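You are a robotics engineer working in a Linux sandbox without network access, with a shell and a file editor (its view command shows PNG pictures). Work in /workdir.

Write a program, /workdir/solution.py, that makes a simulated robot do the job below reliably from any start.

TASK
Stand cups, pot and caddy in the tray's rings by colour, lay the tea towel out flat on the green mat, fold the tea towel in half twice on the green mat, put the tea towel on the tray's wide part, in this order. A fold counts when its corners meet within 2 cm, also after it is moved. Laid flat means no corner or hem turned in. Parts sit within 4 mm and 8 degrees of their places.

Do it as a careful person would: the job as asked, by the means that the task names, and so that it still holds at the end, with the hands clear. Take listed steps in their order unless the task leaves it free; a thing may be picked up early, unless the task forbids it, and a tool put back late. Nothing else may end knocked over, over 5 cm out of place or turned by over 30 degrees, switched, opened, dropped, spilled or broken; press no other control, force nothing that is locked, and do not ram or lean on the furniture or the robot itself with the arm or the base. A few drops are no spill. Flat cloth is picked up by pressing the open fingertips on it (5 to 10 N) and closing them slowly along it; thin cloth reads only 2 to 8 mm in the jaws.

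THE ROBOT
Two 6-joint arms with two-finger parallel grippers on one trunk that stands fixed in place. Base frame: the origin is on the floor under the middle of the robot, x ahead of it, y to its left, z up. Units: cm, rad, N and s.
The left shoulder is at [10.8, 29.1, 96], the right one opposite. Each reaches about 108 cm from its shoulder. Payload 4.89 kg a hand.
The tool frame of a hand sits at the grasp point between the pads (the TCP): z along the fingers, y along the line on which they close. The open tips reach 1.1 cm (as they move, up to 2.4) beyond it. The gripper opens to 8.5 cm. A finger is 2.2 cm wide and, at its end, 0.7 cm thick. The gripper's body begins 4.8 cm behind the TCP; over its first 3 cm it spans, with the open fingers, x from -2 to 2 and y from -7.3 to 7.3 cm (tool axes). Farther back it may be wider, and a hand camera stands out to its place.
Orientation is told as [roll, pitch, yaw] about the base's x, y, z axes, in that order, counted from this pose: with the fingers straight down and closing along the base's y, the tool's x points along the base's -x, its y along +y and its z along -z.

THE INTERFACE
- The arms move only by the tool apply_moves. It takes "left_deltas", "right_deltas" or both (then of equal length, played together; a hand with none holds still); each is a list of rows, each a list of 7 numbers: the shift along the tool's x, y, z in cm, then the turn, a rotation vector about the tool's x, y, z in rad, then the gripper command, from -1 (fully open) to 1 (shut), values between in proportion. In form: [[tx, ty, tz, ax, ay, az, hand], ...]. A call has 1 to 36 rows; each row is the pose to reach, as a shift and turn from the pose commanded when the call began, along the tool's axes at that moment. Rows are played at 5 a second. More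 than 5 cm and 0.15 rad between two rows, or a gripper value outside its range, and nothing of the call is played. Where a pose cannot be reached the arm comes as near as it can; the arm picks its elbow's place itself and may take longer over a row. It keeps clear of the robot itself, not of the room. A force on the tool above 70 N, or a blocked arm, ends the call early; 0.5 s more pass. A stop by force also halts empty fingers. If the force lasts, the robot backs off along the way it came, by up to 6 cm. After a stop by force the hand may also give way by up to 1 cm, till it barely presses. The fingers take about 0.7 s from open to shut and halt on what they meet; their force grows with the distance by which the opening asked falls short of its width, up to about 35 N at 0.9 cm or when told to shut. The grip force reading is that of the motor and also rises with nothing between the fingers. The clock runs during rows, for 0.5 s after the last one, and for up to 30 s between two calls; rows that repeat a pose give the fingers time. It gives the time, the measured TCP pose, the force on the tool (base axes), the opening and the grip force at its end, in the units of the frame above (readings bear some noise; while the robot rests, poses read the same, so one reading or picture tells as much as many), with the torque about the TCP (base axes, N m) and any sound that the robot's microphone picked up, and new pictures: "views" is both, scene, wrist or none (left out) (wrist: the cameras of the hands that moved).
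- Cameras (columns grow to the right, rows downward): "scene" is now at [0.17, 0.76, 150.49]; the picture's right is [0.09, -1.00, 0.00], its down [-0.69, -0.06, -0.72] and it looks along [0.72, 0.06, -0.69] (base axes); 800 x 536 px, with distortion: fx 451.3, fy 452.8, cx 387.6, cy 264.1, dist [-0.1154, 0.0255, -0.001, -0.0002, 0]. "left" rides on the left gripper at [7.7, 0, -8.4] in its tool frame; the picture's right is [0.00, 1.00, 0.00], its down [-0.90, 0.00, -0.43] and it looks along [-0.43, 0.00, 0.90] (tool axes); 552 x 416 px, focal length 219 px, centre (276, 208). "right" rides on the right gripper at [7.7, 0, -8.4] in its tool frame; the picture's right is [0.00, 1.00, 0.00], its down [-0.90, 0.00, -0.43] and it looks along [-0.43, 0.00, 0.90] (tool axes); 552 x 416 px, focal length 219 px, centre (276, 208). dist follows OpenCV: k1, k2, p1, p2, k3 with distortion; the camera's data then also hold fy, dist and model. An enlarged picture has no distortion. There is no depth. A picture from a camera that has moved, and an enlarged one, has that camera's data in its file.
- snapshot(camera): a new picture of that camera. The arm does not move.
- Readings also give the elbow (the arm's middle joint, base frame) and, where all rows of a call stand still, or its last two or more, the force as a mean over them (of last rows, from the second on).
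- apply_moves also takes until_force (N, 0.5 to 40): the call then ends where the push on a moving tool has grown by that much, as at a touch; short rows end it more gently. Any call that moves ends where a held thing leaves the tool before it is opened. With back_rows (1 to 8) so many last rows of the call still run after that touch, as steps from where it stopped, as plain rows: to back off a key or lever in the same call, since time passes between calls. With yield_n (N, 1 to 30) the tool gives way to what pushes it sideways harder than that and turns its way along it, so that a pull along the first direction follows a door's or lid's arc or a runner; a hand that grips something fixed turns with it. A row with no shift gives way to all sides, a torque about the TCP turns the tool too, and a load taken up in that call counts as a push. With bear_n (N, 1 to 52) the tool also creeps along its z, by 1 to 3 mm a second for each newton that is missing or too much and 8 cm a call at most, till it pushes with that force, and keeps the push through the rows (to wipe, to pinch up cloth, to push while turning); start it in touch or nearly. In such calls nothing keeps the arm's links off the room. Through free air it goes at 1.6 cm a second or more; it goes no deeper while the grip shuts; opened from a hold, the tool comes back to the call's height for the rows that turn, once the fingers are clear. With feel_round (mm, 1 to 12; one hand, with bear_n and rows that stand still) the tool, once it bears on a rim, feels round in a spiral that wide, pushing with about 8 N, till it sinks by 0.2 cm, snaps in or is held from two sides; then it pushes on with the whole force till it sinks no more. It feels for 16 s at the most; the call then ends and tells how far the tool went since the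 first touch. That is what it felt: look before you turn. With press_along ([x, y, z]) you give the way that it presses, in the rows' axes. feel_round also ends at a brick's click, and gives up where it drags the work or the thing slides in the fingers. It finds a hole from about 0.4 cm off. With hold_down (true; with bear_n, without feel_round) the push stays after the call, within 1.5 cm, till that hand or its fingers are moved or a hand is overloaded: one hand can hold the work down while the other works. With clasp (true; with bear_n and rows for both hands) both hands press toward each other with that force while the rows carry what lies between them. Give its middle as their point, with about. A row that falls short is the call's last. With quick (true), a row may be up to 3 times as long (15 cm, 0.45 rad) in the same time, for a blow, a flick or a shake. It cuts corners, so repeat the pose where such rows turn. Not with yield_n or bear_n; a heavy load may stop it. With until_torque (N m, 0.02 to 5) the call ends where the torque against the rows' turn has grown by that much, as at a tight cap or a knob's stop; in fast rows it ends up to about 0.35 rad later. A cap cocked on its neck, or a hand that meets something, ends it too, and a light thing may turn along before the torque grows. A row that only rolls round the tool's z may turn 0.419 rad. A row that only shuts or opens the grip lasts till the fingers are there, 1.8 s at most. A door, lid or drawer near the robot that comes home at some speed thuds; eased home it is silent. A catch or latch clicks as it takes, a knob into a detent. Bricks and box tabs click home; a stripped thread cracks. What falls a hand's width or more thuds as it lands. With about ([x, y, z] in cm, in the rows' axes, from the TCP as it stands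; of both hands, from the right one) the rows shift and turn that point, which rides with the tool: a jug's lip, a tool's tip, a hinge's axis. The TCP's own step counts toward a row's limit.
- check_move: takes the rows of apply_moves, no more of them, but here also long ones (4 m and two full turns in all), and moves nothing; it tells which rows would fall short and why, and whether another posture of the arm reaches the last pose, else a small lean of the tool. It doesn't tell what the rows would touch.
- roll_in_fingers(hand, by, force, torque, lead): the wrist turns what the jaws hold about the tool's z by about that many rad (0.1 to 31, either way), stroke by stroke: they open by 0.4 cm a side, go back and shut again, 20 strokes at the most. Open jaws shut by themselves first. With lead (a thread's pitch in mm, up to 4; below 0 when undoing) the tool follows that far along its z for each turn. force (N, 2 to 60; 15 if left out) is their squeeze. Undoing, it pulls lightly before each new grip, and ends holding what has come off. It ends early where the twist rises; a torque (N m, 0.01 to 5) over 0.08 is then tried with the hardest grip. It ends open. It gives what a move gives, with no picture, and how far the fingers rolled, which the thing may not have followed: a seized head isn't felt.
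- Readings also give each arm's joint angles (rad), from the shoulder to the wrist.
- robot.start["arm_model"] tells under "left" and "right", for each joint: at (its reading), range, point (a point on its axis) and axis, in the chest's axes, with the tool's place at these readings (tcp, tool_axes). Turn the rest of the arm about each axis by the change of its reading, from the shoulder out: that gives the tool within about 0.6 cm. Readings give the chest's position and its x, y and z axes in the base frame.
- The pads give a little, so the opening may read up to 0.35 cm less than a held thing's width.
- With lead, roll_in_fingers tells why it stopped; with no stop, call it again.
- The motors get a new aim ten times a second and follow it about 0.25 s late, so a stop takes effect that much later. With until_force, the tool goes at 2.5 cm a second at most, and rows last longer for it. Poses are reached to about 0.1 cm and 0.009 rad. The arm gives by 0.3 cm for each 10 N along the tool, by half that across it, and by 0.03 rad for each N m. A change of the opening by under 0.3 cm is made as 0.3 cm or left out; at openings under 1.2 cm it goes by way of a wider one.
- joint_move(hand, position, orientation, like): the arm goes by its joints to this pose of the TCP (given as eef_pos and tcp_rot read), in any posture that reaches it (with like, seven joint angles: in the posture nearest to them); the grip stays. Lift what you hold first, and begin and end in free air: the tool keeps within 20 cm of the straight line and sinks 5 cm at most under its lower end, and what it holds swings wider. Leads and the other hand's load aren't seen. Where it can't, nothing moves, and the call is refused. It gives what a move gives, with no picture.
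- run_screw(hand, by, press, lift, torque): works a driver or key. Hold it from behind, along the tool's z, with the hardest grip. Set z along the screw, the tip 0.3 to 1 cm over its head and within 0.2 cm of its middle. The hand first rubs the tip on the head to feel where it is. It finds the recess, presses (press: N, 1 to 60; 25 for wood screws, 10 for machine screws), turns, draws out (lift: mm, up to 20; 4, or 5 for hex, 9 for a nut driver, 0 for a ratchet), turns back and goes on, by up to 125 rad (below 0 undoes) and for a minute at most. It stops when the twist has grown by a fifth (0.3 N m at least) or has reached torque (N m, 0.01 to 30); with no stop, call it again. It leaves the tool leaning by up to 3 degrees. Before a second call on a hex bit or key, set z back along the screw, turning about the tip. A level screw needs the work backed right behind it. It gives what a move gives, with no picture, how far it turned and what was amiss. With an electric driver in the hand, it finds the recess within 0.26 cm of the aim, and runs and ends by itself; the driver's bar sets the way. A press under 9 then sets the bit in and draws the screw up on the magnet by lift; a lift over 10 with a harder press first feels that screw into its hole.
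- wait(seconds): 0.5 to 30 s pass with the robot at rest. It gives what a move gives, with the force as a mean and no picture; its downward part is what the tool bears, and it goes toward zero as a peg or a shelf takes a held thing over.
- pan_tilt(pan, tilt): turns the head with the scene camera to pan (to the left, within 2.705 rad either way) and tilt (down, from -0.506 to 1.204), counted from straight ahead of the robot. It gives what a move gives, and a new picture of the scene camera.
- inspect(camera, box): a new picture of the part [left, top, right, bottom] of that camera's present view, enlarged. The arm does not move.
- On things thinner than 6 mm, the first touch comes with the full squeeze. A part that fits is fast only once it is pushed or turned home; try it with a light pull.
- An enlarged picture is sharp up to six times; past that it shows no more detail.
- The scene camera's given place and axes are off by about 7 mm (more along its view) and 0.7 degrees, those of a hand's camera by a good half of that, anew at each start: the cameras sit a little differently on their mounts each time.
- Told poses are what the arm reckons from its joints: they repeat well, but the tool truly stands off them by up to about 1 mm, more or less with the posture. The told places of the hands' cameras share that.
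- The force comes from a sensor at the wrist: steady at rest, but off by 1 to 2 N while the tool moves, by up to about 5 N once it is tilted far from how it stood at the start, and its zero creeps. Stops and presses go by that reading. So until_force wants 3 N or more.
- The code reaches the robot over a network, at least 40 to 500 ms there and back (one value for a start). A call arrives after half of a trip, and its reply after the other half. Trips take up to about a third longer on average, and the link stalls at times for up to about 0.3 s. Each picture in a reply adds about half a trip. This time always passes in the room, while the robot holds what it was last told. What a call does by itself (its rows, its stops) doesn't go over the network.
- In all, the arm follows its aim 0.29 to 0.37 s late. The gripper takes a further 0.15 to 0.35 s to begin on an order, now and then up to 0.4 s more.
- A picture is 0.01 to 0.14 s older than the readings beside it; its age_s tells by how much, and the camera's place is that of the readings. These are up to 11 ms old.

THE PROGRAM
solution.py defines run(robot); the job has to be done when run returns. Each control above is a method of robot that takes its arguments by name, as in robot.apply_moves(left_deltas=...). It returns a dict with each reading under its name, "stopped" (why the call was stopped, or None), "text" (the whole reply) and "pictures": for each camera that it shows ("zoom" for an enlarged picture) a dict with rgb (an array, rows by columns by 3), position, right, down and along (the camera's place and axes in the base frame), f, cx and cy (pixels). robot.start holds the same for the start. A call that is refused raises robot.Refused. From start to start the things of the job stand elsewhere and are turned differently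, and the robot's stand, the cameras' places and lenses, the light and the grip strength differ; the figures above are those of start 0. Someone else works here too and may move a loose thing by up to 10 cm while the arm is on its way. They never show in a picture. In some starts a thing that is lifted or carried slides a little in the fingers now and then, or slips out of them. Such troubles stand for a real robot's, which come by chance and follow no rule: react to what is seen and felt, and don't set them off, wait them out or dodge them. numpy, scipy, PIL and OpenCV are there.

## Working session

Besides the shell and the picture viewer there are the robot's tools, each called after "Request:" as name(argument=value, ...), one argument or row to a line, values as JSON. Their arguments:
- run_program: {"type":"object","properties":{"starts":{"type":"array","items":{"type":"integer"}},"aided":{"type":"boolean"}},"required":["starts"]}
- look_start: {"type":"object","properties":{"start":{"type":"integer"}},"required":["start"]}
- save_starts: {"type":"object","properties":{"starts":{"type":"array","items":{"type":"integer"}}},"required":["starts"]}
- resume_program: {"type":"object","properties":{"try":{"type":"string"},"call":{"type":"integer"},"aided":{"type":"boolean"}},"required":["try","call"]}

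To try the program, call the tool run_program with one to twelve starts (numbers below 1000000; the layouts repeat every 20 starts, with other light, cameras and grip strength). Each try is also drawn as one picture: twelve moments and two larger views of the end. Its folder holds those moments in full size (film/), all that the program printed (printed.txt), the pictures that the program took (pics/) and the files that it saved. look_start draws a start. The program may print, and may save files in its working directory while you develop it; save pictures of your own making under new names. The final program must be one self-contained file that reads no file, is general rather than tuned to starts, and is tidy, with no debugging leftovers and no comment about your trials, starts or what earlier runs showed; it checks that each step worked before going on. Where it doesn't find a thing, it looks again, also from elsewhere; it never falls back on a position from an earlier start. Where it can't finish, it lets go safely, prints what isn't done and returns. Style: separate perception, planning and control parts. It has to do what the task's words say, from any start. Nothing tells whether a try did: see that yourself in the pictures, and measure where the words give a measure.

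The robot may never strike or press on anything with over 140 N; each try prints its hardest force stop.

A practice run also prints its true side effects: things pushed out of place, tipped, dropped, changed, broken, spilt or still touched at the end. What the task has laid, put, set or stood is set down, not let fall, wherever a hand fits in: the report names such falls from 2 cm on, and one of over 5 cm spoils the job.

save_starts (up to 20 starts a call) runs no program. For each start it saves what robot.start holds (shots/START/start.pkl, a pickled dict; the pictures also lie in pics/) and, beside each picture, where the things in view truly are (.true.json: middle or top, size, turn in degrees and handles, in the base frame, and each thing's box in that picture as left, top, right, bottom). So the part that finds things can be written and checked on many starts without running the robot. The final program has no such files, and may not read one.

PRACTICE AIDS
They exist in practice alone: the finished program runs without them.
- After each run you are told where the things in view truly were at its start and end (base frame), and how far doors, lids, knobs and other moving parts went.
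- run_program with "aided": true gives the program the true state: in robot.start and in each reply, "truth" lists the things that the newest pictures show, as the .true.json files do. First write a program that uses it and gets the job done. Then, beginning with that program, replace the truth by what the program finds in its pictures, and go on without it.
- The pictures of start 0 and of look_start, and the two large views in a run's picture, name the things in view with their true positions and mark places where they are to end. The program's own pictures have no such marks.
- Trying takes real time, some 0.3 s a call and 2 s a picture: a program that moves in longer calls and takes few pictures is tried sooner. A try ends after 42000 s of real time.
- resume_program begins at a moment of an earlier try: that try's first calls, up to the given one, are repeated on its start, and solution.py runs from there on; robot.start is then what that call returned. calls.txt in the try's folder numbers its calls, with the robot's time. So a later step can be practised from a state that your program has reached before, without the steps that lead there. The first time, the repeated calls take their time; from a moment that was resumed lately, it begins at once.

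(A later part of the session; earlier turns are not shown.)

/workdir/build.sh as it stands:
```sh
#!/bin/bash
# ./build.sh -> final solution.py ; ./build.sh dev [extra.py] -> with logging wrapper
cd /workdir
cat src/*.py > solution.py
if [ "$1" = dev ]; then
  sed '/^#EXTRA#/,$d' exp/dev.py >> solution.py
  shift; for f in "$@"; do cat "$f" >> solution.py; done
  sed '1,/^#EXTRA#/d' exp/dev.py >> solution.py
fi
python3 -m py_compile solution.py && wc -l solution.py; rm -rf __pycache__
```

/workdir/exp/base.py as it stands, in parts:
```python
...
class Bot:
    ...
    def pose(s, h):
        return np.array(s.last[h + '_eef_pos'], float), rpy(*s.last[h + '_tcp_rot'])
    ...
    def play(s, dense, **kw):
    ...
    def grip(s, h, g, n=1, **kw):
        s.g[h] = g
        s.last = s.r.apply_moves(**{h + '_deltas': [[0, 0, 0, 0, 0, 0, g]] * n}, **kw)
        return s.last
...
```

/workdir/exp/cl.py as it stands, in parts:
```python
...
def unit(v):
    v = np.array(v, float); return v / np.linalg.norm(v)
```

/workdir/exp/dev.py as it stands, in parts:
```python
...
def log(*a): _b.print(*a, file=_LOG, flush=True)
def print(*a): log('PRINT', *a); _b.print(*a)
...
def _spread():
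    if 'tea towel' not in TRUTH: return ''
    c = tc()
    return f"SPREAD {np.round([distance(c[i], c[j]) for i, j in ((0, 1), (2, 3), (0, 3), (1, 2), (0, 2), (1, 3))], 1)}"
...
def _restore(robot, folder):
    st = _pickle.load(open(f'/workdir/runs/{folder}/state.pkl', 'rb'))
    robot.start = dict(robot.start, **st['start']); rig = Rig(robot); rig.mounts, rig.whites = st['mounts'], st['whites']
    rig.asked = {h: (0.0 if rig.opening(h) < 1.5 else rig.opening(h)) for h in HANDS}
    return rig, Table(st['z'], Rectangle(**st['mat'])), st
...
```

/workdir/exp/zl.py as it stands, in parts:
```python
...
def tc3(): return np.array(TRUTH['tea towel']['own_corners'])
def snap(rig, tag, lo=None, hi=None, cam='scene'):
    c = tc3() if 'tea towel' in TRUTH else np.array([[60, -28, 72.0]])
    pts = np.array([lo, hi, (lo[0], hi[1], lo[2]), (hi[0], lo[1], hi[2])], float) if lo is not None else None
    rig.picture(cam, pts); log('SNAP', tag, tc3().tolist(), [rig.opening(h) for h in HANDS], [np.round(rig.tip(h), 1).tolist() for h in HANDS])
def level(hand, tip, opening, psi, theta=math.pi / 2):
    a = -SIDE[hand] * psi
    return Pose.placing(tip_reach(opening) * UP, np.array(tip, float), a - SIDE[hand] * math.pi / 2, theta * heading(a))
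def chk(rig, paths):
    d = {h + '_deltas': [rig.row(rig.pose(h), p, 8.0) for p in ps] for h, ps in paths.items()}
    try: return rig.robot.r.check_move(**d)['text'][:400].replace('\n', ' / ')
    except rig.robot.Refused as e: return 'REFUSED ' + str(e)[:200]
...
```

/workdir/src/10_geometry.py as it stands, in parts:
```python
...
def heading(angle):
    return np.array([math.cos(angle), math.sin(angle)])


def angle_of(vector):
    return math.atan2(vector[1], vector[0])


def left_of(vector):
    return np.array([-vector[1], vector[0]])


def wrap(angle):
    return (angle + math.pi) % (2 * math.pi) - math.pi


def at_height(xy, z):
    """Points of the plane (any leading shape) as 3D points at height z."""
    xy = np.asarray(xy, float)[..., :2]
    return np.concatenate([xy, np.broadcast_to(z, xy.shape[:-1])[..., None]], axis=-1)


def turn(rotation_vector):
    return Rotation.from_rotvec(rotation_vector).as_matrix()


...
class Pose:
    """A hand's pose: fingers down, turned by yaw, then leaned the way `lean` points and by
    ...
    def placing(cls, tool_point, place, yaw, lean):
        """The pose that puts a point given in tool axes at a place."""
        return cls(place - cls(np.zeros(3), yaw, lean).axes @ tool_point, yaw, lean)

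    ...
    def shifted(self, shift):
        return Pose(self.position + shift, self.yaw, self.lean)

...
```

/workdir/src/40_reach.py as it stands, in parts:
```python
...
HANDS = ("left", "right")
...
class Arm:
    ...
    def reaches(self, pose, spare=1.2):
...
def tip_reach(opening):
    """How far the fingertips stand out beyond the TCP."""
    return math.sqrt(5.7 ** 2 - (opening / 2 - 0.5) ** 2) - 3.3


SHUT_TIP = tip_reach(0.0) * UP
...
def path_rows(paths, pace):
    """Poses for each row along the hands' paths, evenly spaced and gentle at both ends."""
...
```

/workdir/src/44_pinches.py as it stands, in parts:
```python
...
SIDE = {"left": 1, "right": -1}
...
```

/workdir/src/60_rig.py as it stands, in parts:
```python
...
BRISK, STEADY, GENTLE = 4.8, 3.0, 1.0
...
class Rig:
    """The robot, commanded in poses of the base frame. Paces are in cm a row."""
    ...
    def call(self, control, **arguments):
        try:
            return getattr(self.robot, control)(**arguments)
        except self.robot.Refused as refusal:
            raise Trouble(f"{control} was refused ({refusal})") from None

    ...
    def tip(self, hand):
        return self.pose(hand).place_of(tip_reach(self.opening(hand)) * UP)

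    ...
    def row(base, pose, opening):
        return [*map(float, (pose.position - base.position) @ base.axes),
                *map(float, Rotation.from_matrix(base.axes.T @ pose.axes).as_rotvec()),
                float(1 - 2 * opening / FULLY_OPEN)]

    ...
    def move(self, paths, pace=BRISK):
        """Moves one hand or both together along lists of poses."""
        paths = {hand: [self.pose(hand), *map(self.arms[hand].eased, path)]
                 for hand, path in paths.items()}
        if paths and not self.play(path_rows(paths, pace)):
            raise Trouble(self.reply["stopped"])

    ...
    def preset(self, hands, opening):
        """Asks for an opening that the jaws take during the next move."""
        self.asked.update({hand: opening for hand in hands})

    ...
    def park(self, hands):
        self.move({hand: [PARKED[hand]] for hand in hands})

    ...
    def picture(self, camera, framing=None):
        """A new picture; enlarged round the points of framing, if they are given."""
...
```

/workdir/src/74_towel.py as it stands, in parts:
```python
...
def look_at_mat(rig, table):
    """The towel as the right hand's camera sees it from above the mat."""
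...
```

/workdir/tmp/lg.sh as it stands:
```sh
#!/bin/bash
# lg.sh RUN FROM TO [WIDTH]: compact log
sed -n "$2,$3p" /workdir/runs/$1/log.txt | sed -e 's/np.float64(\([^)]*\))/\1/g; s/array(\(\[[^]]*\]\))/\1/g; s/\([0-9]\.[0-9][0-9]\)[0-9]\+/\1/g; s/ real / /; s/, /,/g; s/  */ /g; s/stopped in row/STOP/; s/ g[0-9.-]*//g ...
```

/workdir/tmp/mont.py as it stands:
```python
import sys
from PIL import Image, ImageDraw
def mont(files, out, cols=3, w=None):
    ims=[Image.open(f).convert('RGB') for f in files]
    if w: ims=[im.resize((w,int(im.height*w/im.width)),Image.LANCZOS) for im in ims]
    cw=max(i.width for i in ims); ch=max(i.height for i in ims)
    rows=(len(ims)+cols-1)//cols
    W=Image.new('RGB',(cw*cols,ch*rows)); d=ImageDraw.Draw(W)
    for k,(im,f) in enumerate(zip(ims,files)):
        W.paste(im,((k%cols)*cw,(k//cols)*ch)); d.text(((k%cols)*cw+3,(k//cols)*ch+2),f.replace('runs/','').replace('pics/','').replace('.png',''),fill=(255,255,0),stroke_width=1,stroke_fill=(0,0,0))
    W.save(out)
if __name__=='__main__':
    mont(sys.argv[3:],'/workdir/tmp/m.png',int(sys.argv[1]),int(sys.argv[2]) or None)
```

View /workdir/runs/027_start37/film.png

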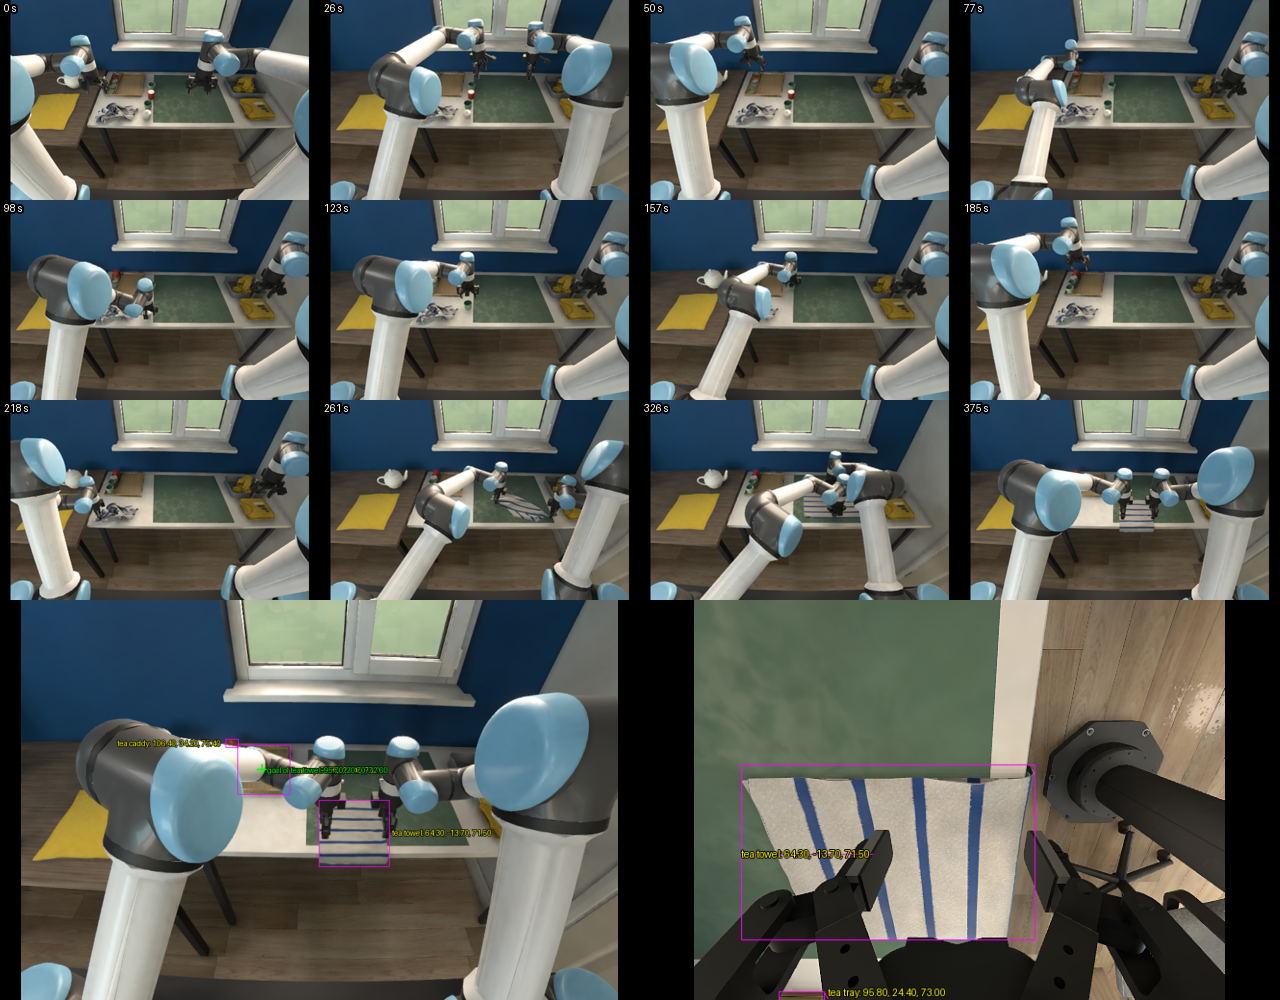

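```bash
cd /workdir; cat >> exp/zl.py <<'P'
_rise = Rig.rise
def rise(self, hands, z, pace=STEADY):
    for _ in range(3):
        try: return _rise(self, hands, z, pace)
        except Trouble as t:
            if 'held thing' not in str(t): raise
Rig.rise = rise
P
cat > exp/z1.py <<'P'
def run(robot):
    rig, table, st = _restore(robot, '026_start37'); xe = table.near_x - 3.0
    rig.rise(HANDS, 85); rig.picture('scene')
    yl, yr = -4.2, -22.2
    for x0, y0 in ((50, -1), (60, -1), (50, 8), (55, -8)):
        for psi in (0.0, 0.25, 0.5):
            ys = {'left': y0, 'right': y0 - 18}
            log('CHK', x0, y0, psi, chk(rig, {h: [level(h, (x0 - 3, ys[h], 84), 8, psi, 0.3), level(h, (x0 - 6, ys[h], 76), 8, psi), level(h, (x0 - 3, ys[h], 70), 8, psi), level(h, (x0 + 2, ys[h], 70), 8, psi),
                level(h, (x0 - 5, ys[h], 74), 8, psi), level(h, (x0 + 5, ys[h], 86), 8, psi, 0.5), level(h, (x0 + 19, ys[h], 74), 8, 0, -0.3)] for h in HANDS}))
    ys = {'left': yl, 'right': yr}
    rig.preset(HANDS, 8.4)
    rig.move({h: [level(h, (xe - 4, ys[h], 84), 8.4, 0.25, 0.4), level(h, (xe - 6, ys[h], 77), 8.4, 0.25), level(h, (xe - 5, ys[h], 70), 8.4, 0.25)] for h in HANDS})
    snap(rig, 'level'); snap(rig, 'l', cam='left'); snap(rig, 'r', cam='right')
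    log(rig.reply['text'])
P
./build.sh dev exp/zl.py exp/z1.py; tail -3 runs/027_start37/calls.txt
```

```text
2374 solution.py
147 369.2 s apply_moves
148 373.3 s apply_moves
149 374.8 s apply_moves
```

Request:
resume_program(
  try="027_start37",
  call=149,
  aided=true,
)

```text
start 37: the program crashed; ended at 385 s after 15 calls; force stops 0; side effects: none; picture: runs/028_start37/film.png
truly, at the start (base frame, cm): tea tray middle [95.8, 24.4, 73.0], turned -92.0 degrees; small tea cup middle [70.5, 5.3, 74.6], turned -90.0 degrees; small tea cup middle [90.5, 3.4, 74.6], turned -65.0 degrees; sugar pot middle [62.7, 5.6, 74.8], turned -92.0 degrees; tea caddy middle [81.2, 3.5, 74.8], turned 44.0 degrees; tea towel middle [63.9, 26.6, 74.1], its own corners [[61.7, 40.2, 72.1], [57.3, 31.6, 72.1], [70.2, 13.3, 72.2], [72.6, 16.9, 72.1]], 24% lying open; green mat top [84.0, -25.2, 72.0], turned -90.0 degrees; tray's wide part top [95.7, 20.7, 72.6], turned -92.0 degrees
truly, at the end (base frame, cm): tea tray middle [95.8, 24.4, 73.0], turned -92.0 degrees; small tea cup middle [92.7, 34.6, 75.2], turned -90.0 degrees; small tea cup middle [85.9, 34.8, 75.2], turned -65.0 degrees; sugar pot middle [99.5, 34.5, 75.4], turned -93.0 degrees; tea caddy middle [106.4, 34.2, 75.4], turned 35.0 degrees; tea towel middle [64.3, -13.7, 71.5], its own corners [[54.8, -24.0, 66.7], [77.9, -24.3, 72.3], [78.6, -24.1, 72.3], [55.0, -23.7, 66.4]], 41% lying open; green mat top [84.0, -25.2, 72.0], turned -90.0 degrees; tray's wide part top [95.7, 20.7, 72.6], turned -92.0 degrees
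DEV-EXC <run_path>.Trouble: the left arm fell short of a pose
```

```bash
cd /workdir; grep -v "^ File\|^  " runs/028_start37/log.txt | cut -c1-520 | head -30
```

```text
WALL 20:06:29
CHK 50 -1 0.0 left hand would fall short: row 2, 3, 4, 5, 6 (row 2: the arm would meet the robot's body; short by 4.3 cm and 0.541 rad; another posture of the arm reaches the last pose) / right hand would fall short: row 2, 3, 4, 5, 6 (row 2: the arm would meet the robot's body; short by 4.5 cm and 0.576 rad; another posture of the arm reaches the last pose)
CHK 50 -1 0.25 left hand would fall short: row 2, 3, 4, 5, 6 (row 2: the arm would meet the robot's body; short by 4.3 cm and 0.541 rad; another posture of the arm reaches the last pose) / right hand would fall short: row 2, 3, 4, 5, 6 (row 2: the arm would meet the robot's body; short by 4.4 cm and 0.559 rad; another posture of the arm reaches the last pose)
CHK 50 -1 0.5 left hand would fall short: row 2, 3, 4, 5, 6 (row 2: joint 4 at its end (1 is at the shoulder); short by 1.5 cm and 0.192 rad; another posture of the arm reaches the last pose) / right hand would fall short: row 2, 3, 4, 5, 6 (row 2: the arm would meet the robot's body; short by 5.2 cm and 0.681 rad; another posture of the arm reaches the last pose)
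CHK 60 -1 0.0 right hand would fall short: row 2, 3, 4, 5, 6 (row 2: joint 4 at its end (1 is at the shoulder); short by 1.9 cm and 0.244 rad; another posture of the arm reaches the last pose)
CHK 60 -1 0.25 right hand would fall short: row 2, 3, 4, 5, 6 (row 2: joint 4 at its end (1 is at the shoulder); short by 2.6 cm and 0.314 rad; another posture of the arm reaches the last pose)
CHK 60 -1 0.5 left hand would fall short: row 2, 3, 5 (row 2: joint 4 at its end (1 is at the shoulder); short by 0.4 cm and 0.052 rad; another posture of the arm reaches the last pose) / right hand would fall short: row 2, 3, 4, 5, 6 (row 2: joint 4 at its end (1 is at the shoulder); short by 2.5 cm and 0.314 rad; another posture of the arm reaches the last pose)
CHK 50 8 0.0 left hand would fall short: row 2, 3, 4, 5, 6 (row 2: the arm would meet the robot's body; short by 4.4 cm and 0.559 rad; another posture of the arm reaches the last pose) / right hand would fall short: row 2, 3, 4, 5, 6 (row 2: the arm would meet the robot's body; short by 4.5 cm and 0.559 rad; another posture of the arm reaches the last pose)
CHK 50 8 0.25 left hand would fall short: row 2, 3, 4, 5, 6 (row 2: the arm would meet the robot's body; short by 4.4 cm and 0.559 rad; another posture of the arm reaches the last pose) / right hand would fall short: row 2, 3, 4, 5, 6 (row 2: the arm would meet the robot's body; short by 4.4 cm and 0.559 rad; another posture of the arm reaches the last pose)
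CHK 50 8 0.5 left hand would fall short: row 2, 3, 4, 5, 6 (row 2: the arm would meet the robot's body; short by 4.1 cm and 0.541 rad; another posture of the arm reaches the last pose) / right hand would fall short: row 2, 3, 4, 5, 6 (row 2: the arm would meet the robot's body; short by 4.2 cm and 0.541 rad; another posture of the arm reaches the last pose)
CHK 55 -8 0.0 right hand would fall short: row 2, 3, 4, 5, 6 (row 2: joint 4 at its end (1 is at the shoulder); short by 3.6 cm and 0.454 rad; another posture of the arm reaches the last pose)
CHK 55 -8 0.25 right hand would fall short: row 2, 3, 4, 5, 6 (row 2: the arm would meet the robot's body; short by 4.5 cm and 0.559 rad; another posture of the arm reaches the last pose)
CHK 55 -8 0.5 right hand would fall short: row 2, 3, 4, 5, 6 (row 2: the arm would meet the robot's body; short by 4.7 cm and 0.611 rad; another posture of the arm reaches the last pose)
Traceback (most recent call last):
<run_path>.Trouble: the left arm fell short of a pose
```

View /workdir/runs/028_start37/film.png

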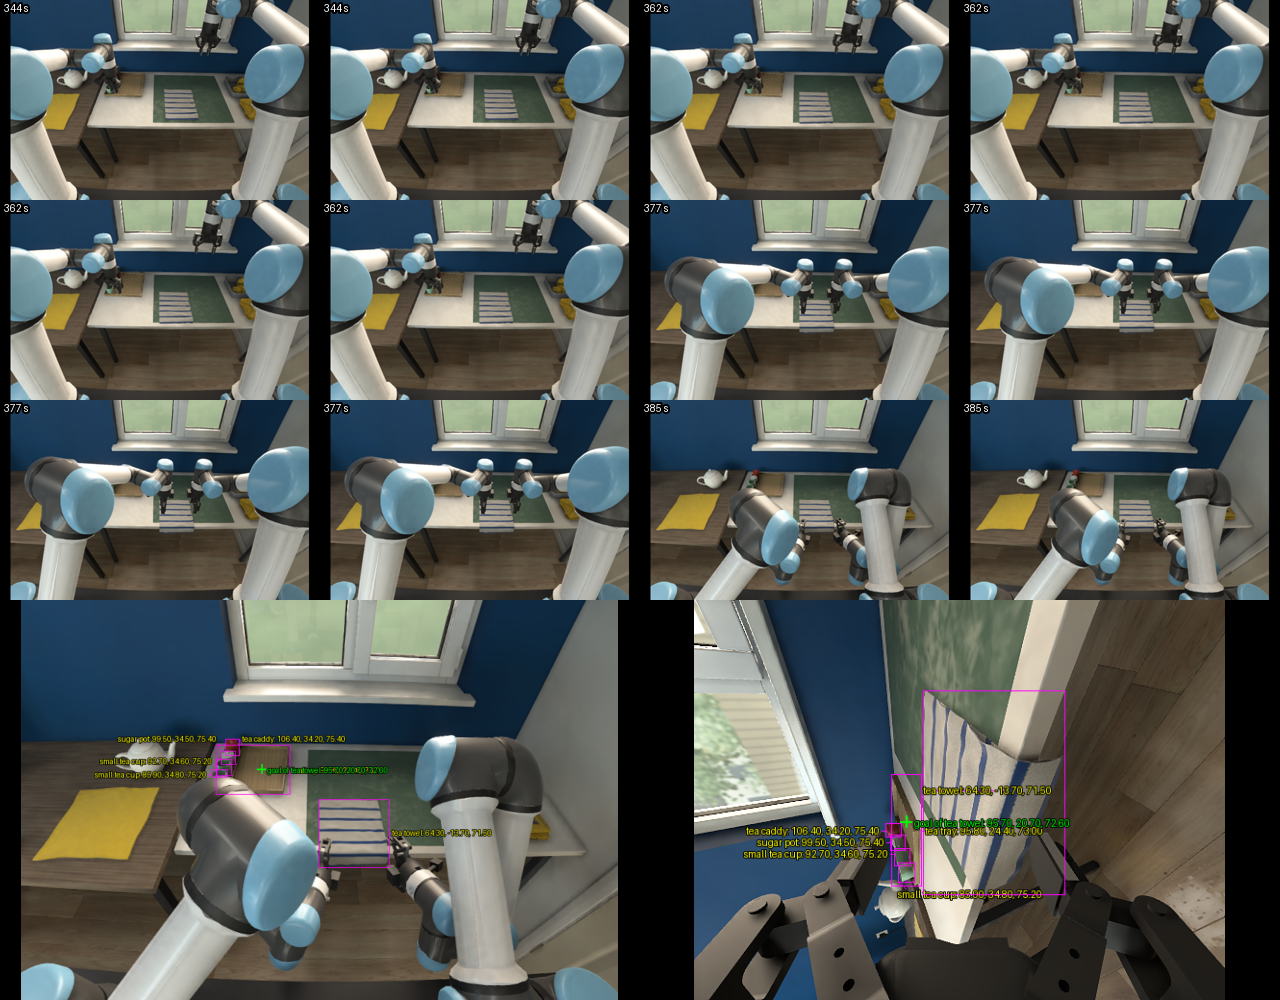

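```bash
cd /workdir; python3 - <<'P'
import glob,json
for s in range(20):
    fs=glob.glob(f'/workdir/shots/{s}/pics/*scene*.true.json')
    t=json.load(open(fs[0])); t=t if isinstance(t,list) else t.get('things',t)
    print(s,[ (x.get('top') or x.get('centre'))[:2] for x in t if 'mat' in x['name'] or 'wide' in x['name']],end=' | ')
P
cat > exp/z2.py <<'P'
import re
def run(robot):
    rig = Rig(robot)
    def ask(h, tip, psi):
        p = [level(h, (tip[0] + 4, tip[1], 80), 8, psi, 0.2), level(h, tip, 8, psi, 0.5), level(h, tip, 8, psi, 1.0), level(h, tip, 8, psi, 1.8)]
        t = chk(rig, {h: p}); m = re.search(r'row (\d): (.{14}).*?and ([\d.]+) rad', t)
        if not m: return ' 1.80  ' if 'short' not in t and 'REF' not in t else t[:60]
        return '%5.2f%s ' % ([0, 0.2, 0.5, 1.0, 1.8][int(m[1])] - float(m[3]), {'the arm would ': 'B', 'joint 4 at its': 'J'}.get(m[2], '?'))
    rig.park(HANDS)
    for h, ys in (('left', (-16, -8, 0, 8, 16)), ('right', (-34, -26, -18, -10, -2))):
        for xe in (50, 55, 60):
            for y in ys:
                log(h, xe, '%3d' % y, ''.join(ask(h, (xe, y, 66), psi) for psi in (-0.9, -0.6, -0.3, 0, 0.3, 0.6, 0.9, 1.2)))
P
./build.sh dev exp/zl.py exp/z2.py
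```

```text
0 [[89.0, -15.2], [95.0, 33.8]] | 1 [[79.0, -15.2], [92.9, 35.3]] | 2 [[84.0, -15.2], [98.3, 36.6]] | 3 [[79.0, -15.2], [90.3, 40.8]] | 4 [[89.0, -15.2], [96.8, 39.6]] | 5 [[84.0, -20.2], [96.8, 31.8]] | 6 [[84.0, -20.2], [96.1, 31.2]] | 7 [[84.0, -20.2], [98.8, 31.1]] | 8 [[84.0, -15.2], [98.8, 36.4]] | 9 [[84.0, -10.2], [97.7, 41.3]] | 10 [[84.0, -10.2], [94.6, 41.0]] | 11 [[79.0, -15.2], [95.7, 37.5]] | 12 [[84.0, -15.2], [88.4, 34.7]] | 13 [[84.0, -15.2], [95.9, 35.1]] | 14 [[84.0, -20.2], [93.7, 33.4]] | 15 [[84.0, -25.2], [95.4, 26.6]] | 16 [[79.0, -15.2], [92.9, 39.8]] | 17 [[84.0, -25.2], [95.7, 20.7]] | 18 [[84.0, -20.2], [99.2, 30.7]] | 19 [[79.0, -15.2], [91.7, 36.5]] | 2373 solution.py
```

Request:
run_program(
  starts=[37],
  aided=true,
)

```text
start 37: the program ran to its end; ended at 86 s after 241 calls; force stops 0; side effects: none; picture: runs/029_start37/film.png
truly, at the start (base frame, cm): tea tray middle [95.8, 24.4, 73.0], turned -92.0 degrees; small tea cup middle [70.5, 5.3, 74.6], turned -90.0 degrees; small tea cup middle [90.5, 3.4, 74.6], turned -65.0 degrees; sugar pot middle [62.7, 5.6, 74.8], turned -92.0 degrees; tea caddy middle [81.2, 3.5, 74.8], turned 44.0 degrees; tea towel middle [63.9, 26.6, 74.1], its own corners [[61.7, 40.2, 72.1], [57.3, 31.6, 72.1], [70.2, 13.3, 72.2], [72.6, 16.9, 72.1]], 24% lying open; green mat top [84.0, -25.2, 72.0], turned -90.0 degrees; tray's wide part top [95.7, 20.7, 72.6], turned -92.0 degrees
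truly, at the end (base frame, cm): tea tray middle [95.8, 24.4, 73.0], turned -92.0 degrees; small tea cup middle [70.5, 5.3, 74.6], turned -90.0 degrees; small tea cup middle [90.5, 3.4, 74.6], turned -65.0 degrees; sugar pot middle [62.7, 5.6, 74.8], turned -92.0 degrees; tea caddy middle [81.2, 3.5, 74.8], turned 44.0 degrees; tea towel middle [63.9, 26.6, 74.1], its own corners [[61.7, 40.2, 72.1], [57.3, 31.6, 72.1], [70.2, 13.3, 72.2], [72.6, 16.9, 72.1]], 24% lying open; green mat top [84.0, -25.2, 72.0], turned -90.0 degrees; tray's wide part top [95.7, 20.7, 72.6], turned -92.0 degrees; microfibre cloth middle [65.1, 72.9, 74.3], its own corners [[47.4, 88.7, 74.3], [49.5, 56.4, 74.3], [81.8, 57.8, 74.4], [79.7, 90.0, 74.3]], 100% lying open; folded yellow t-shirt middle [68.8, -71.4, 75.1], turned 1.0 degrees; folded yellow t-shirt middle [68.5, -71.6, 73.0], turned -1.0 degrees
```

```bash
cd /workdir; tail -33 runs/029_start37/log.txt | cut -c1-200
```

```text
WALL 20:09:19
  1 real    2 t   2.8 n9 l [47.93, 61.98, 104.0] [-0. -0.  0.] F[-0.9, -0.1, 0.5] w8.5 g0.0 r [50.05, -49.97, 103.97] [ 0. -0.  0.] F[0.1, 0.3, 0.2] w8.5 g0.1 
left 50 -16  1.12B  1.31B  1.43B  1.68B  1.80   1.80   1.80   1.80  
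left 50  -8  1.07B  1.38?  1.45B  1.80   1.71J  1.56J  1.47J  1.56J 
left 50   0  1.10B  1.38?  1.49B  1.66J  1.43J  1.26J  1.28J  1.42J 
left 50   8  1.21B  1.40?  1.50B  1.45J  1.19J  1.08J  1.15J  1.42J 
left 50  16  1.40?  1.43B  1.50J  1.19J  0.98J  0.96J  1.17J  1.52J 
left 55 -16  1.08B  1.38?  1.43B  1.66B  1.80   1.80   1.80   1.80  
left 55  -8  1.08B  1.38?  1.49B  1.80   1.80   1.68J  1.61J  1.70J 
left 55   0  1.15B  1.40?  1.52B  1.73J  1.56J  1.40J  1.43J  1.56J 
left 55   8  1.33B  1.47B  1.59B  1.54J  1.31J  1.22J  1.31J  1.47J 
left 55  16  1.38?  1.45B  1.56J  1.31J  1.12J  1.12J  1.31J  1.52J 
left 60 -16  1.08B  1.38?  1.43B  1.61B  1.80   1.80   1.80   1.80  
left 60  -8  1.12B  1.38?  1.52B  1.80   1.80   1.80   1.80   1.80  
left 60   0  1.24B  1.45?  1.59B  1.80   1.68J  1.56J  1.57J  1.68J 
left 60   8  1.40?  1.47B  1.73B  1.62J  1.43J  1.38J  1.45J  1.57J 
left 60  16  1.38?  1.49B  1.62J  1.42J  1.28J  1.26J  1.43J  1.54J 
right 50 -34  1.38B  1.31J  0.95J  0.72B  0.60B  0.63B  0.81?  0.31? 
right 50 -26  1.38?  1.40B  1.21J  0.89J  0.88B  0.81B  0.72B  0.62? 
right 50 -18  1.38?  1.42B  1.43J  1.14J  0.91J  0.95J  1.26J  1.75? 
right 50 -10  1.26B  1.43?  1.52B  1.40J  1.14J  1.02J  1.15J  1.42J 
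right 50  -2  1.12B  1.38?  1.49B  1.61J  1.38J  1.22J  1.21J  1.42J 
right 55 -34  1.42B  1.40J  1.12J  0.93J  1.00J  1.29J  1.03?  0.40? 
right 55 -26  1.45?  1.49B  1.29J  1.05J  0.98J  1.14J  1.45J  0.76? 
right 55 -18  1.38?  1.45B  1.52J  1.26J  1.07J  1.10J  1.33J  1.52J 
right 55 -10  1.36B  1.47B  1.61?  1.47J  1.28J  1.17J  1.31J  1.47J 
right 55  -2  1.17B  1.40?  1.54B  1.68J  1.47J  1.36J  1.40J  1.54J 
right 60 -34  1.45B  1.50J  1.26J  1.10J  1.14J  1.38J  1.54J  0.45? 
right 60 -26  1.47B  1.57B  1.42J  1.19J  1.14J  1.26J  1.47J  0.90? 
right 60 -18  1.38?  1.49B  1.59J  1.38J  1.24J  1.26J  1.43J  1.54J 
right 60 -10  1.38?  1.47B  1.73J  1.57J  1.40J  1.36J  1.45J  1.56J 
right 60  -2  1.28B  1.47?  1.61B  1.80   1.61J  1.52J  1.54J  1.64J 
END real 79
```

```bash
cd /workdir
cat >> exp/zl.py <<'P'
def jaw_pose(hand, lower_tip, opening, azimuth, theta):
    """pose with the lower (or, past vertical, the far) finger's inner tip edge at a place"""
    return Pose.placing(np.array([0.0, SIDE[hand] * LOW * opening / 2, tip_reach(opening)]), np.array(lower_tip, float), azimuth - SIDE[hand] * math.pi / 2, theta * heading(azimuth))
LOW = 1
if jaw_pose('left', (0, 0, 0), 8, 0, 1.5).position[2] < 0: LOW = -1
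def play_jaws(rig, rows):
    """rows: {hand: [(pose, opening)]}"""
    d = {h + '_deltas': [rig.row(rig.pose(h), p, o) for p, o in r] for h, r in rows.items()}
    rig.reply = rig.call('apply_moves', **d)
    for h, r in rows.items(): rig.asked[h] = r[-1][1]
P
cat > exp/z3.py <<'P'
def pics(rig, tag, xe, scene=True):
    if scene: snap(rig, tag, (xe - 8, -30, 66), (xe + 26, 2, 80))
    snap(rig, tag + ' r', cam='right')
def run(robot):
    rig, table, st = _restore(robot, '026_start37'); xe = table.near_x - 3.0; Z = table.z
    rig.rise(HANDS, 84); ys = {'left': -3.8, 'right': -22.5}; az = -0.25; th = 1.33; O = 8.5
    def at(h, dx, z, o=O, t=th, a=az): return jaw_pose(h, (xe + dx, ys[h] + (dx - 0.0) * math.tan(a) * (dx > 0 and z < Z - 1), z), o, a, t)
    rig.preset(HANDS, O)
    rig.move({h: [at(h, -8, Z + 5, t=0.3), at(h, -6.0, Z - 2.0, t=0.8), at(h, -1.8, Z - 7.3)] for h in HANDS}, STEADY)
    rig.move({h: [at(h, 2.1, Z - 7.4)] for h in HANDS}, GENTLE)
    pics(rig, 'under', xe)
    rig.move({h: [at(h, 2.1, Z - 6.2), at(h, -0.4, Z - 3.3), at(h, -1.5, Z - 2.4)] for h in HANDS}, 0.6)
    pics(rig, 'on pad', xe, False)
    play_jaws(rig, {h: [(at(h, -1.5 - 1.2 * s, Z - 2.4 + 2.2 * s, O * (1 - s), th - 0.12 * s), O * (1 - s)) for s in [*np.linspace(0.12, 1, 8), 1, 1, 1]] for h in HANDS})
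    pics(rig, 'shut', xe)
    c = tc3(); near = c[np.argsort(c[:, 0])[:2]]; far = c[np.argsort(c[:, 0])[2:]]
    g = rig.tip('right')[0] - near[:, 0].mean(); xf = far[:, 0].mean(); xc = xf - 14.7; L = 14.7 - g
    log('g', g, 'xf', xf)
    def tp(h, x, z, t, a): return Pose.placing(SHUT_TIP, np.array([x, ys[h], Z + z]), a - SIDE[h] * math.pi / 2, t * heading(a))
    rig.move({h: [tp(h, xc - 0.58 * L, 0.58 * L, 0.7, az / 2), tp(h, xc, 0.95 * L, 0.1, 0)] for h in HANDS}, 1.5)
    pics(rig, 'apex', xe)
    rig.move({h: [tp(h, xc + 0.6 * L, 0.6 * L, -0.3, 0), tp(h, xf - g - 0.5, 1.5, -0.5, 0)] for h in HANDS}, 1.2)
    pics(rig, 'down', xe)
    rig.grip(HANDS, 2.5); pics(rig, 'open', xe, False)
    rig.move({h: [rig.pose(h).shifted([5.0, 0, 0])] for h in HANDS}, 0.7); pics(rig, 'drawn', xe, False)
    rig.rise(HANDS, table.clear_z)
    look_at_mat(rig, table); log('PACKET', tc3().tolist(), _spread())
P
./build.sh dev exp/zl.py exp/z3.py
```

```text
2397 solution.py
```

Request:
resume_program(
  try="027_start37",
  call=149,
  aided=true,
)

```text
start 37: the program ran to its end; ended at 417 s after 23 calls; force stops 0; side effects: none; picture: runs/030_start37/film.png
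truly, at the start (base frame, cm): tea tray middle [95.8, 24.4, 73.0], turned -92.0 degrees; small tea cup middle [70.5, 5.3, 74.6], turned -90.0 degrees; small tea cup middle [90.5, 3.4, 74.6], turned -65.0 degrees; sugar pot middle [62.7, 5.6, 74.8], turned -92.0 degrees; tea caddy middle [81.2, 3.5, 74.8], turned 44.0 degrees; tea towel middle [63.9, 26.6, 74.1], its own corners [[61.7, 40.2, 72.1], [57.3, 31.6, 72.1], [70.2, 13.3, 72.2], [72.6, 16.9, 72.1]], 24% lying open; green mat top [84.0, -25.2, 72.0], turned -90.0 degrees; tray's wide part top [95.7, 20.7, 72.6], turned -92.0 degrees
truly, at the end (base frame, cm): tea tray middle [95.8, 24.4, 73.0], turned -92.0 degrees; small tea cup middle [92.7, 34.6, 75.2], turned -90.0 degrees; small tea cup middle [85.9, 34.8, 75.2], turned -65.0 degrees; sugar pot middle [99.5, 34.5, 75.4], turned -93.0 degrees; tea caddy middle [106.4, 34.2, 75.4], turned 35.0 degrees; tea towel middle [71.2, -13.6, 72.6], its own corners [[75.9, -23.1, 73.7], [76.7, -24.6, 72.2], [77.4, -24.5, 72.2], [78.8, -21.9, 74.2]], 25% lying open; green mat top [84.0, -25.2, 72.0], turned -90.0 degrees; tray's wide part top [95.7, 20.7, 72.6], turned -92.0 degrees
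```

```bash
cd /workdir; tmp/lg.sh 030_start37 1 100 300 | grep -v " pic "; python3 tmp/mont.py 4 400 $(ls runs/030_start37/pics/*.png | tail -12)
```

```text
WALL 20:11:41
 1 10 t 376.8 n4 l [60.26,-4.08,84.06] [ 0. -0. -1.58] F[0.3,-0.2,-0.8] w8.0 r [60.7,-22.26,84.08] [0. 0. 1.56] F[-0.2,0.5,-1.1] w7.96 
 2 12 t 380.7 n14 l [53.22,-3.81,69.11] [ 1.33 0. -1.82] F[0.1,1.7,5.5] w8.46 r [53.18,-22.55,69.11] [-1.33 0. 1.32] F[-2.6,-0.8,-0.1] w8.5 
 3 17 t 382.9 n6 l [57.14,-4.35,69.01] [ 1.33 0. -1.82] F[0.1,1.5,6.0] w8.46 r [57.14,-22.99,69.06] [-1.33 0. 1.32] F[-3.0,-0.8,-0.4] w8.5 
SNAP under [[54.8,-24.0,66.7],[77.9,-24.3,72.3],[78.6,-24.1,72.3],[54.9,-23.7,66.4]] [8.46,8.5] [[58.1,-4.6,68.8],[58.1,-23.2,68.8]]
SNAP under r [[54.7,-24.0,66.7],[77.9,-24.3,72.3],[78.6,-24.1,72.3],[54.8,-23.7,66.4]] [8.46,8.5] [[58.1,-4.6,68.8],[58.1,-23.2,68.8]]
 6 36 t 387.9 n15 l [53.43,-3.83,74.05] [ 1.34 0. -1.82] F[0.6,1.9,6.5] w8.46 r [53.47,-22.56,74.0] [-1.33 0. 1.32] F[-2.1,-0.6,-1.1] w8.5 
SNAP on pad r [[50.1,-23.2,70.5],[77.9,-24.3,72.3],[78.6,-24.1,72.3],[50.9,-22.7,70.3]] [8.46,8.5] [[54.4,-4.1,73.8],[54.4,-22.8,73.8]]
 8 56 t 391.8 n11 l [50.13,-3.2,72.67] [ 1.21 -0.01 -1.82] F[0.9,1.5,6.0] w0.2 r [50.1,-21.94,72.68] [-1.21 -0. 1.32] F[-1.5,-0.5,-0.6] w0.35 
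SNAP shut [[50.0,-22.4,72.6],[76.6,-24.6,72.3],[77.3,-24.5,72.3],[50.4,-22.4,72.5]] [0.2,0.35] [[52.3,-3.8,71.8],[52.3,-22.5,71.8]]
SNAP shut r [[50.0,-22.4,72.6],[76.6,-24.6,72.3],[77.3,-24.5,72.3],[50.4,-22.4,72.5]] [0.2,0.35] [[52.3,-3.8,71.8],[52.3,-22.5,71.8]]
g 2.06 xf 76.94
 11 92 t 396.9 n16 l [62.01,-3.91,86.49] [ 0.1 0. -1.57] F[-0.7,0.2,-0.5] w0.2 r [62.0,-22.54,86.48] [-0.1 0. 1.57] F[-0.3,0.3,-0.8] w0.35 
SNAP apex [[62.0,-23.0,86.3],[76.6,-24.6,72.3],[77.3,-24.5,72.3],[62.0,-22.9,86.1]] [0.2,0.35] [[62.2,-3.9,84.1],[62.2,-22.5,84.1]]
SNAP apex r [[62.0,-23.0,86.3],[76.6,-24.6,72.3],[77.3,-24.5,72.3],[62.0,-22.9,86.1]] [0.2,0.35] [[62.2,-3.9,84.1],[62.2,-22.5,84.1]]
 14 129 t 402.5 n18 l [75.29,-3.64,75.67] [-0.4 -0.07 -1.56] F[-0.7,-1.0,-1.8] w0.2 r [75.51,-22.4,75.58] [ 0.5 -0. 1.57] F[-1.2,0.9,-0.1] w0.35 
SNAP down [[75.3,-22.9,75.4],[76.7,-24.6,72.3],[77.4,-24.4,72.2],[75.3,-22.8,75.3]] [0.2,0.35] [[74.4,-3.8,73.5],[74.4,-22.4,73.5]]
SNAP down r [[75.3,-22.9,75.4],[76.7,-24.6,72.3],[77.4,-24.4,72.2],[75.3,-22.8,75.3]] [0.2,0.35] [[74.4,-3.8,73.5],[74.4,-22.4,73.5]]
 17 149 t 405.4 n1 l [75.3,-3.65,75.68] [-0.4 -0.07 -1.56] F[-0.9,-0.8,-1.9] w2.54 r [75.51,-22.41,75.59] [ 0.49 -0. 1.57] F[-0.9,0.7,-0.1] w2.46 
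SNAP open r [[74.1,-23.0,75.1],[76.7,-24.6,72.3],[77.4,-24.4,72.3],[74.4,-21.5,75.7]] [2.54,2.46] [[74.4,-3.8,73.5],[74.4,-22.4,73.5]]
 19 162 t 408.9 n10 l [80.04,-3.46,75.77] [-0.27 -0.15 -1.55] F[0.5,-0.4,-1.8] w2.54 r [80.51,-22.42,75.57] [ 0.5 -0. 1.57] F[-1.4,0.6,-0.7] w2.46 
SNAP drawn r [[75.9,-23.1,73.7],[76.7,-24.6,72.2],[77.4,-24.5,72.1],[78.8,-21.8,74.0]] [2.54,2.46] [[79.4,-3.8,73.5],[79.4,-22.4,73.5]]
 21 168 t 411.6 n6 l [79.93,-3.47,85.11] [-0.23 -0.17 -1.55] F[-0.2,-0.2,-2.0] w2.54 r [80.59,-22.4,85.03] [ 0.5 -0. 1.57] F[-1.1,0.5,-0.8] w2.46 
 22 172 t 416.0 n17 l [62.93,23.67,95.96] [-0. -0. -0.6] F[-0.6,0.3,0.1] w2.54 r [73.26,-25.44,114.14] [0. 0. 0.] F[0.3,0.3,-0.8] w2.46 
 > look_at_mat top1 area 327 [ 71.33 -13.15] d[14.32 15.01] b[22.22 21.87] skew 1.0 dir 90 mf 1.2 SPREAD [1.7 3. 3.1 0.7 2.1 3.4]
PACKET [[75.9,-23.1,73.7],[76.7,-24.6,72.2],[77.4,-24.5,72.2],[78.8,-21.9,74.2]] SPREAD [1.7 3. 3.1 0.7 2.1 3.4]
END 172
```

View /workdir/tmp/m.png

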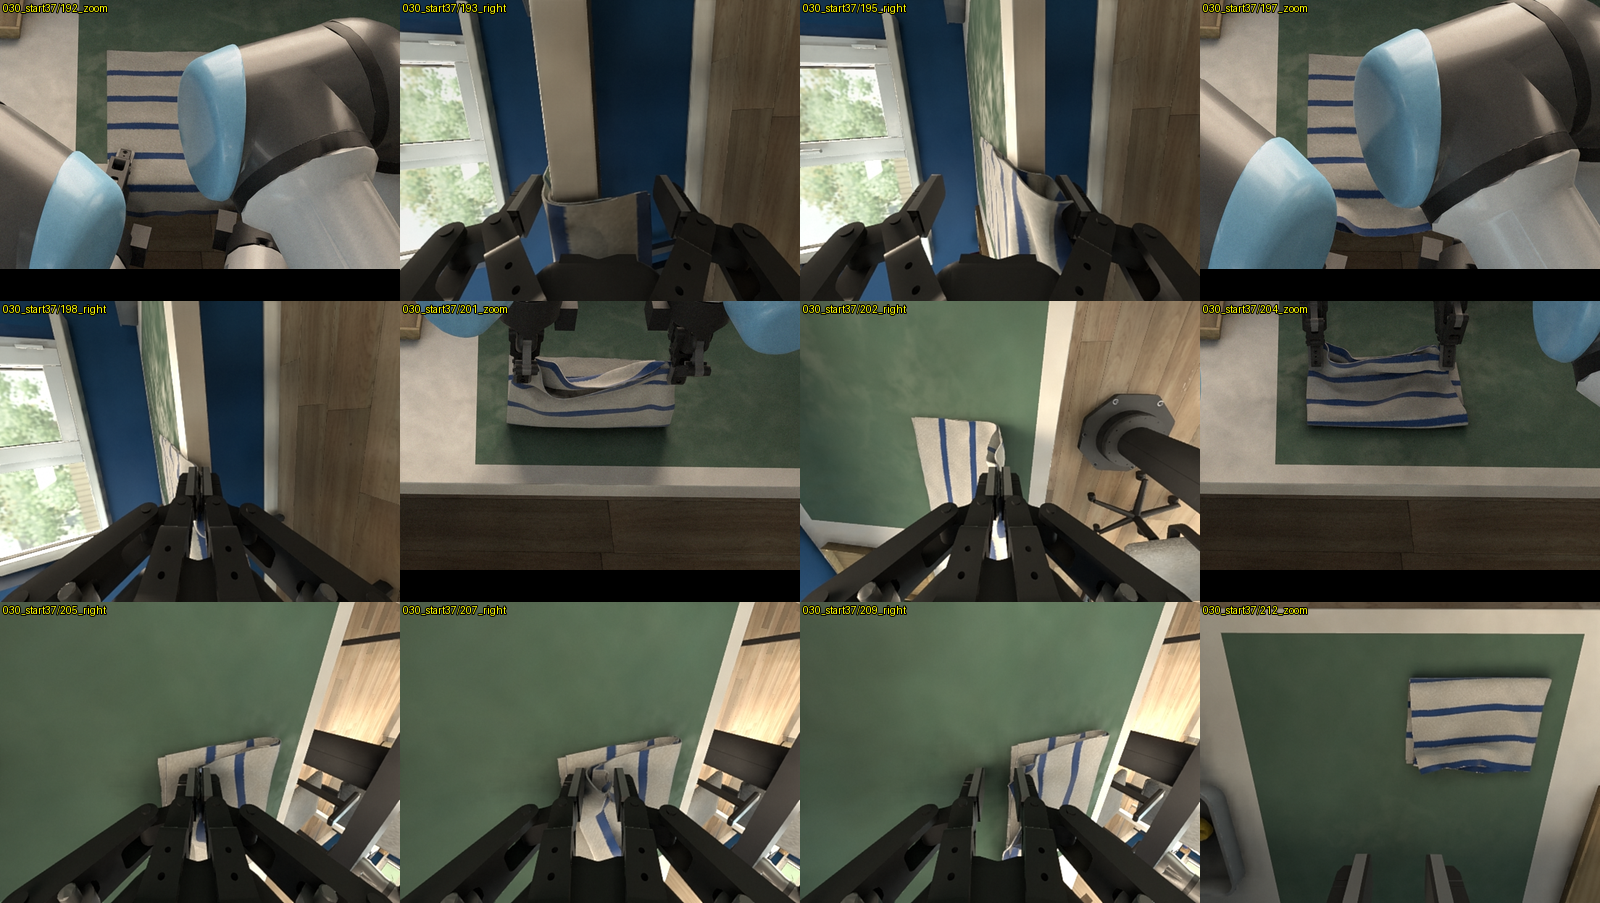

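```bash
cd /workdir
cat >> exp/zl.py <<'P'
def hem_pose(hand, place, az, pitch, opening=0.0, finger=0):
    """finger: -1 lower/far, +1 upper/near, 0 middle"""
    axes = turn([0, pitch, 0]) @ Pose(np.zeros(3), az - SIDE[hand] * math.pi / 2, math.pi / 2 * heading(az)).axes
    lean = unit(axes[:2, 2]) * math.acos(min(1.0, -axes[2, 2])); upright = turn(at_height(left_of(lean), 0.0)) @ axes
    near = -SIDE[hand] * math.pi / 2
    return Pose.placing(np.array([0.0, -finger * SIDE[hand] * LOW * opening / 2, tip_reach(opening)]), np.array(place, float), near + wrap(angle_of(-upright[:, 0]) - near), lean)
P
cat > exp/z3.py <<'P'
def pics(rig, tag, xe, scene=True):
    if scene: snap(rig, tag, (xe - 8, -30, 66), (xe + 26, 2, 80))
    snap(rig, tag + ' r', cam='right')
def run(robot):
    rig, table, st = _restore(robot, '026_start37'); xe = table.near_x - 3.0; Z = table.z
    rig.rise(HANDS, 84); ys = {'left': -4.6, 'right': -21.7}; az = -0.25; P0 = 0.25; O = 8.5
    def at(h, dx, z, o=O, p=P0): return hem_pose(h, (xe + dx, ys[h] + (dx > 0) * dx * math.tan(az), z), az, p, o, -1)
    rig.preset(HANDS, O)
    rig.move({h: [at(h, -8, Z + 5, p=1.3), at(h, -6.0, Z - 2.0, p=0.8), at(h, -1.8, Z - 7.3)] for h in HANDS}, STEADY)
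    rig.move({h: [at(h, 2.1, Z - 7.4), at(h, 2.1, Z - 6.2), at(h, -0.4, Z - 3.3), at(h, -2.0, Z - 1.5)] for h in HANDS}, 0.7)
    play_jaws(rig, {h: [(at(h, -2.0 - 1.2 * s, Z - 1.5 + 2.0 * s, O * (1 - s), P0 + 0.1 * s), O * (1 - s)) for s in [*np.linspace(0.1, 1, 10), 1, 1, 1]] for h in HANDS})
    pics(rig, 'shut', xe, False)
    def tp(h, x, z, p, o=0.0, f=0): return hem_pose(h, (x, ys[h], Z + z), az, p, o, f)
    c = tc3(); near = c[np.argsort(c[:, 0])[:2]]; g = rig.tip('right')[0] - near[:, 0].mean()
    xf = table.near_x + 2.0 + 14.7; x0 = xf - 29.4 + g
    rig.move({h: [tp(h, x0 + 0.4, 3.0, 0.75)] for h in HANDS}, 1.0)
    paths = {h: [rig.pose(h), rig.pose(h).shifted([0, SIDE[h] * 2.5, 0])] for h in HANDS}
    rig.play(path_rows(paths, 0.15), until_force=3.0)
    pics(rig, 'taut', xe, False)
    ys = {h: rig.tip(h)[1] - SIDE[h] * 0.25 for h in HANDS}
    c = tc3(); far = c[np.argsort(c[:, 0])[2:]]; xf = far[:, 0].mean(); xc = xf - 14.7; L = 14.7 - g
    log('g', g, 'xf', xf, ys)
    rig.move({h: [tp(h, xc - 0.58 * L, 0.58 * L, 1.0), tp(h, xc, 0.95 * L, 1.55)] for h in HANDS}, 1.5)
    pics(rig, 'apex', xe)
    P1 = 2.15
    while not rig.arms['left'].reaches(tp('left', xf - g - 0.6, 1.9, P1), 0.7): P1 -= 0.03
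    log('P1', P1)
    rig.move({h: [tp(h, xc + 0.6 * L, 0.6 * L, 1.9), tp(h, xf - g - 0.6, 1.9, P1)] for h in HANDS}, 1.2)
    pics(rig, 'down', xe)
    xt = xf - g - 0.6
    play_jaws(rig, {h: [(tp(h, xt, 2.0, P1 + (1.57 - P1) * s, o, 1), o) for s, o in ((0, 1.3), (0, 1.3), (0, 1.3), (0.1, 1.8), (0.25, 2.4), (0.45, 3.0), (0.65, 3.6), (0.85, 4.2), (1, 4.5), (1, 4.5))] for h in HANDS})
    pics(rig, 'open', xe)
    rig.move({h: [tp(h, xf - 1.8, 1.5, 1.57, 4.5, 1), tp(h, xf - 0.3, 1.1, 1.57, 4.5, 1), tp(h, xf - 0.3, 0.5, 1.57, 4.5, 1)] for h in HANDS}, 0.35); pics(rig, 'dab', xe, False)
    rig.rise(HANDS, table.clear_z)
    look_at_mat(rig, table); log('PACKET', tc3().tolist(), _spread()); snap(rig, 'end', (xe - 2, -30, 72), (xe + 26, 2, 74))
P
./build.sh dev exp/zl.py exp/z3.py; cat > tmp/v2.sh <<'E'
#!/bin/bash
# v2.sh RUN N [COLS] [W]: log and montage of the last N pictures
cd /workdir; tmp/lg.sh $1 1 400 260 | grep -v " pic " | grep -v "^SNAP .* r \[" ; python3 tmp/mont.py ${3:-4} ${4:-400} $(ls runs/$1/pics/*.png | tail -$2)
E
chmod +x tmp/v2.sh
```

```text
2411 solution.py
```

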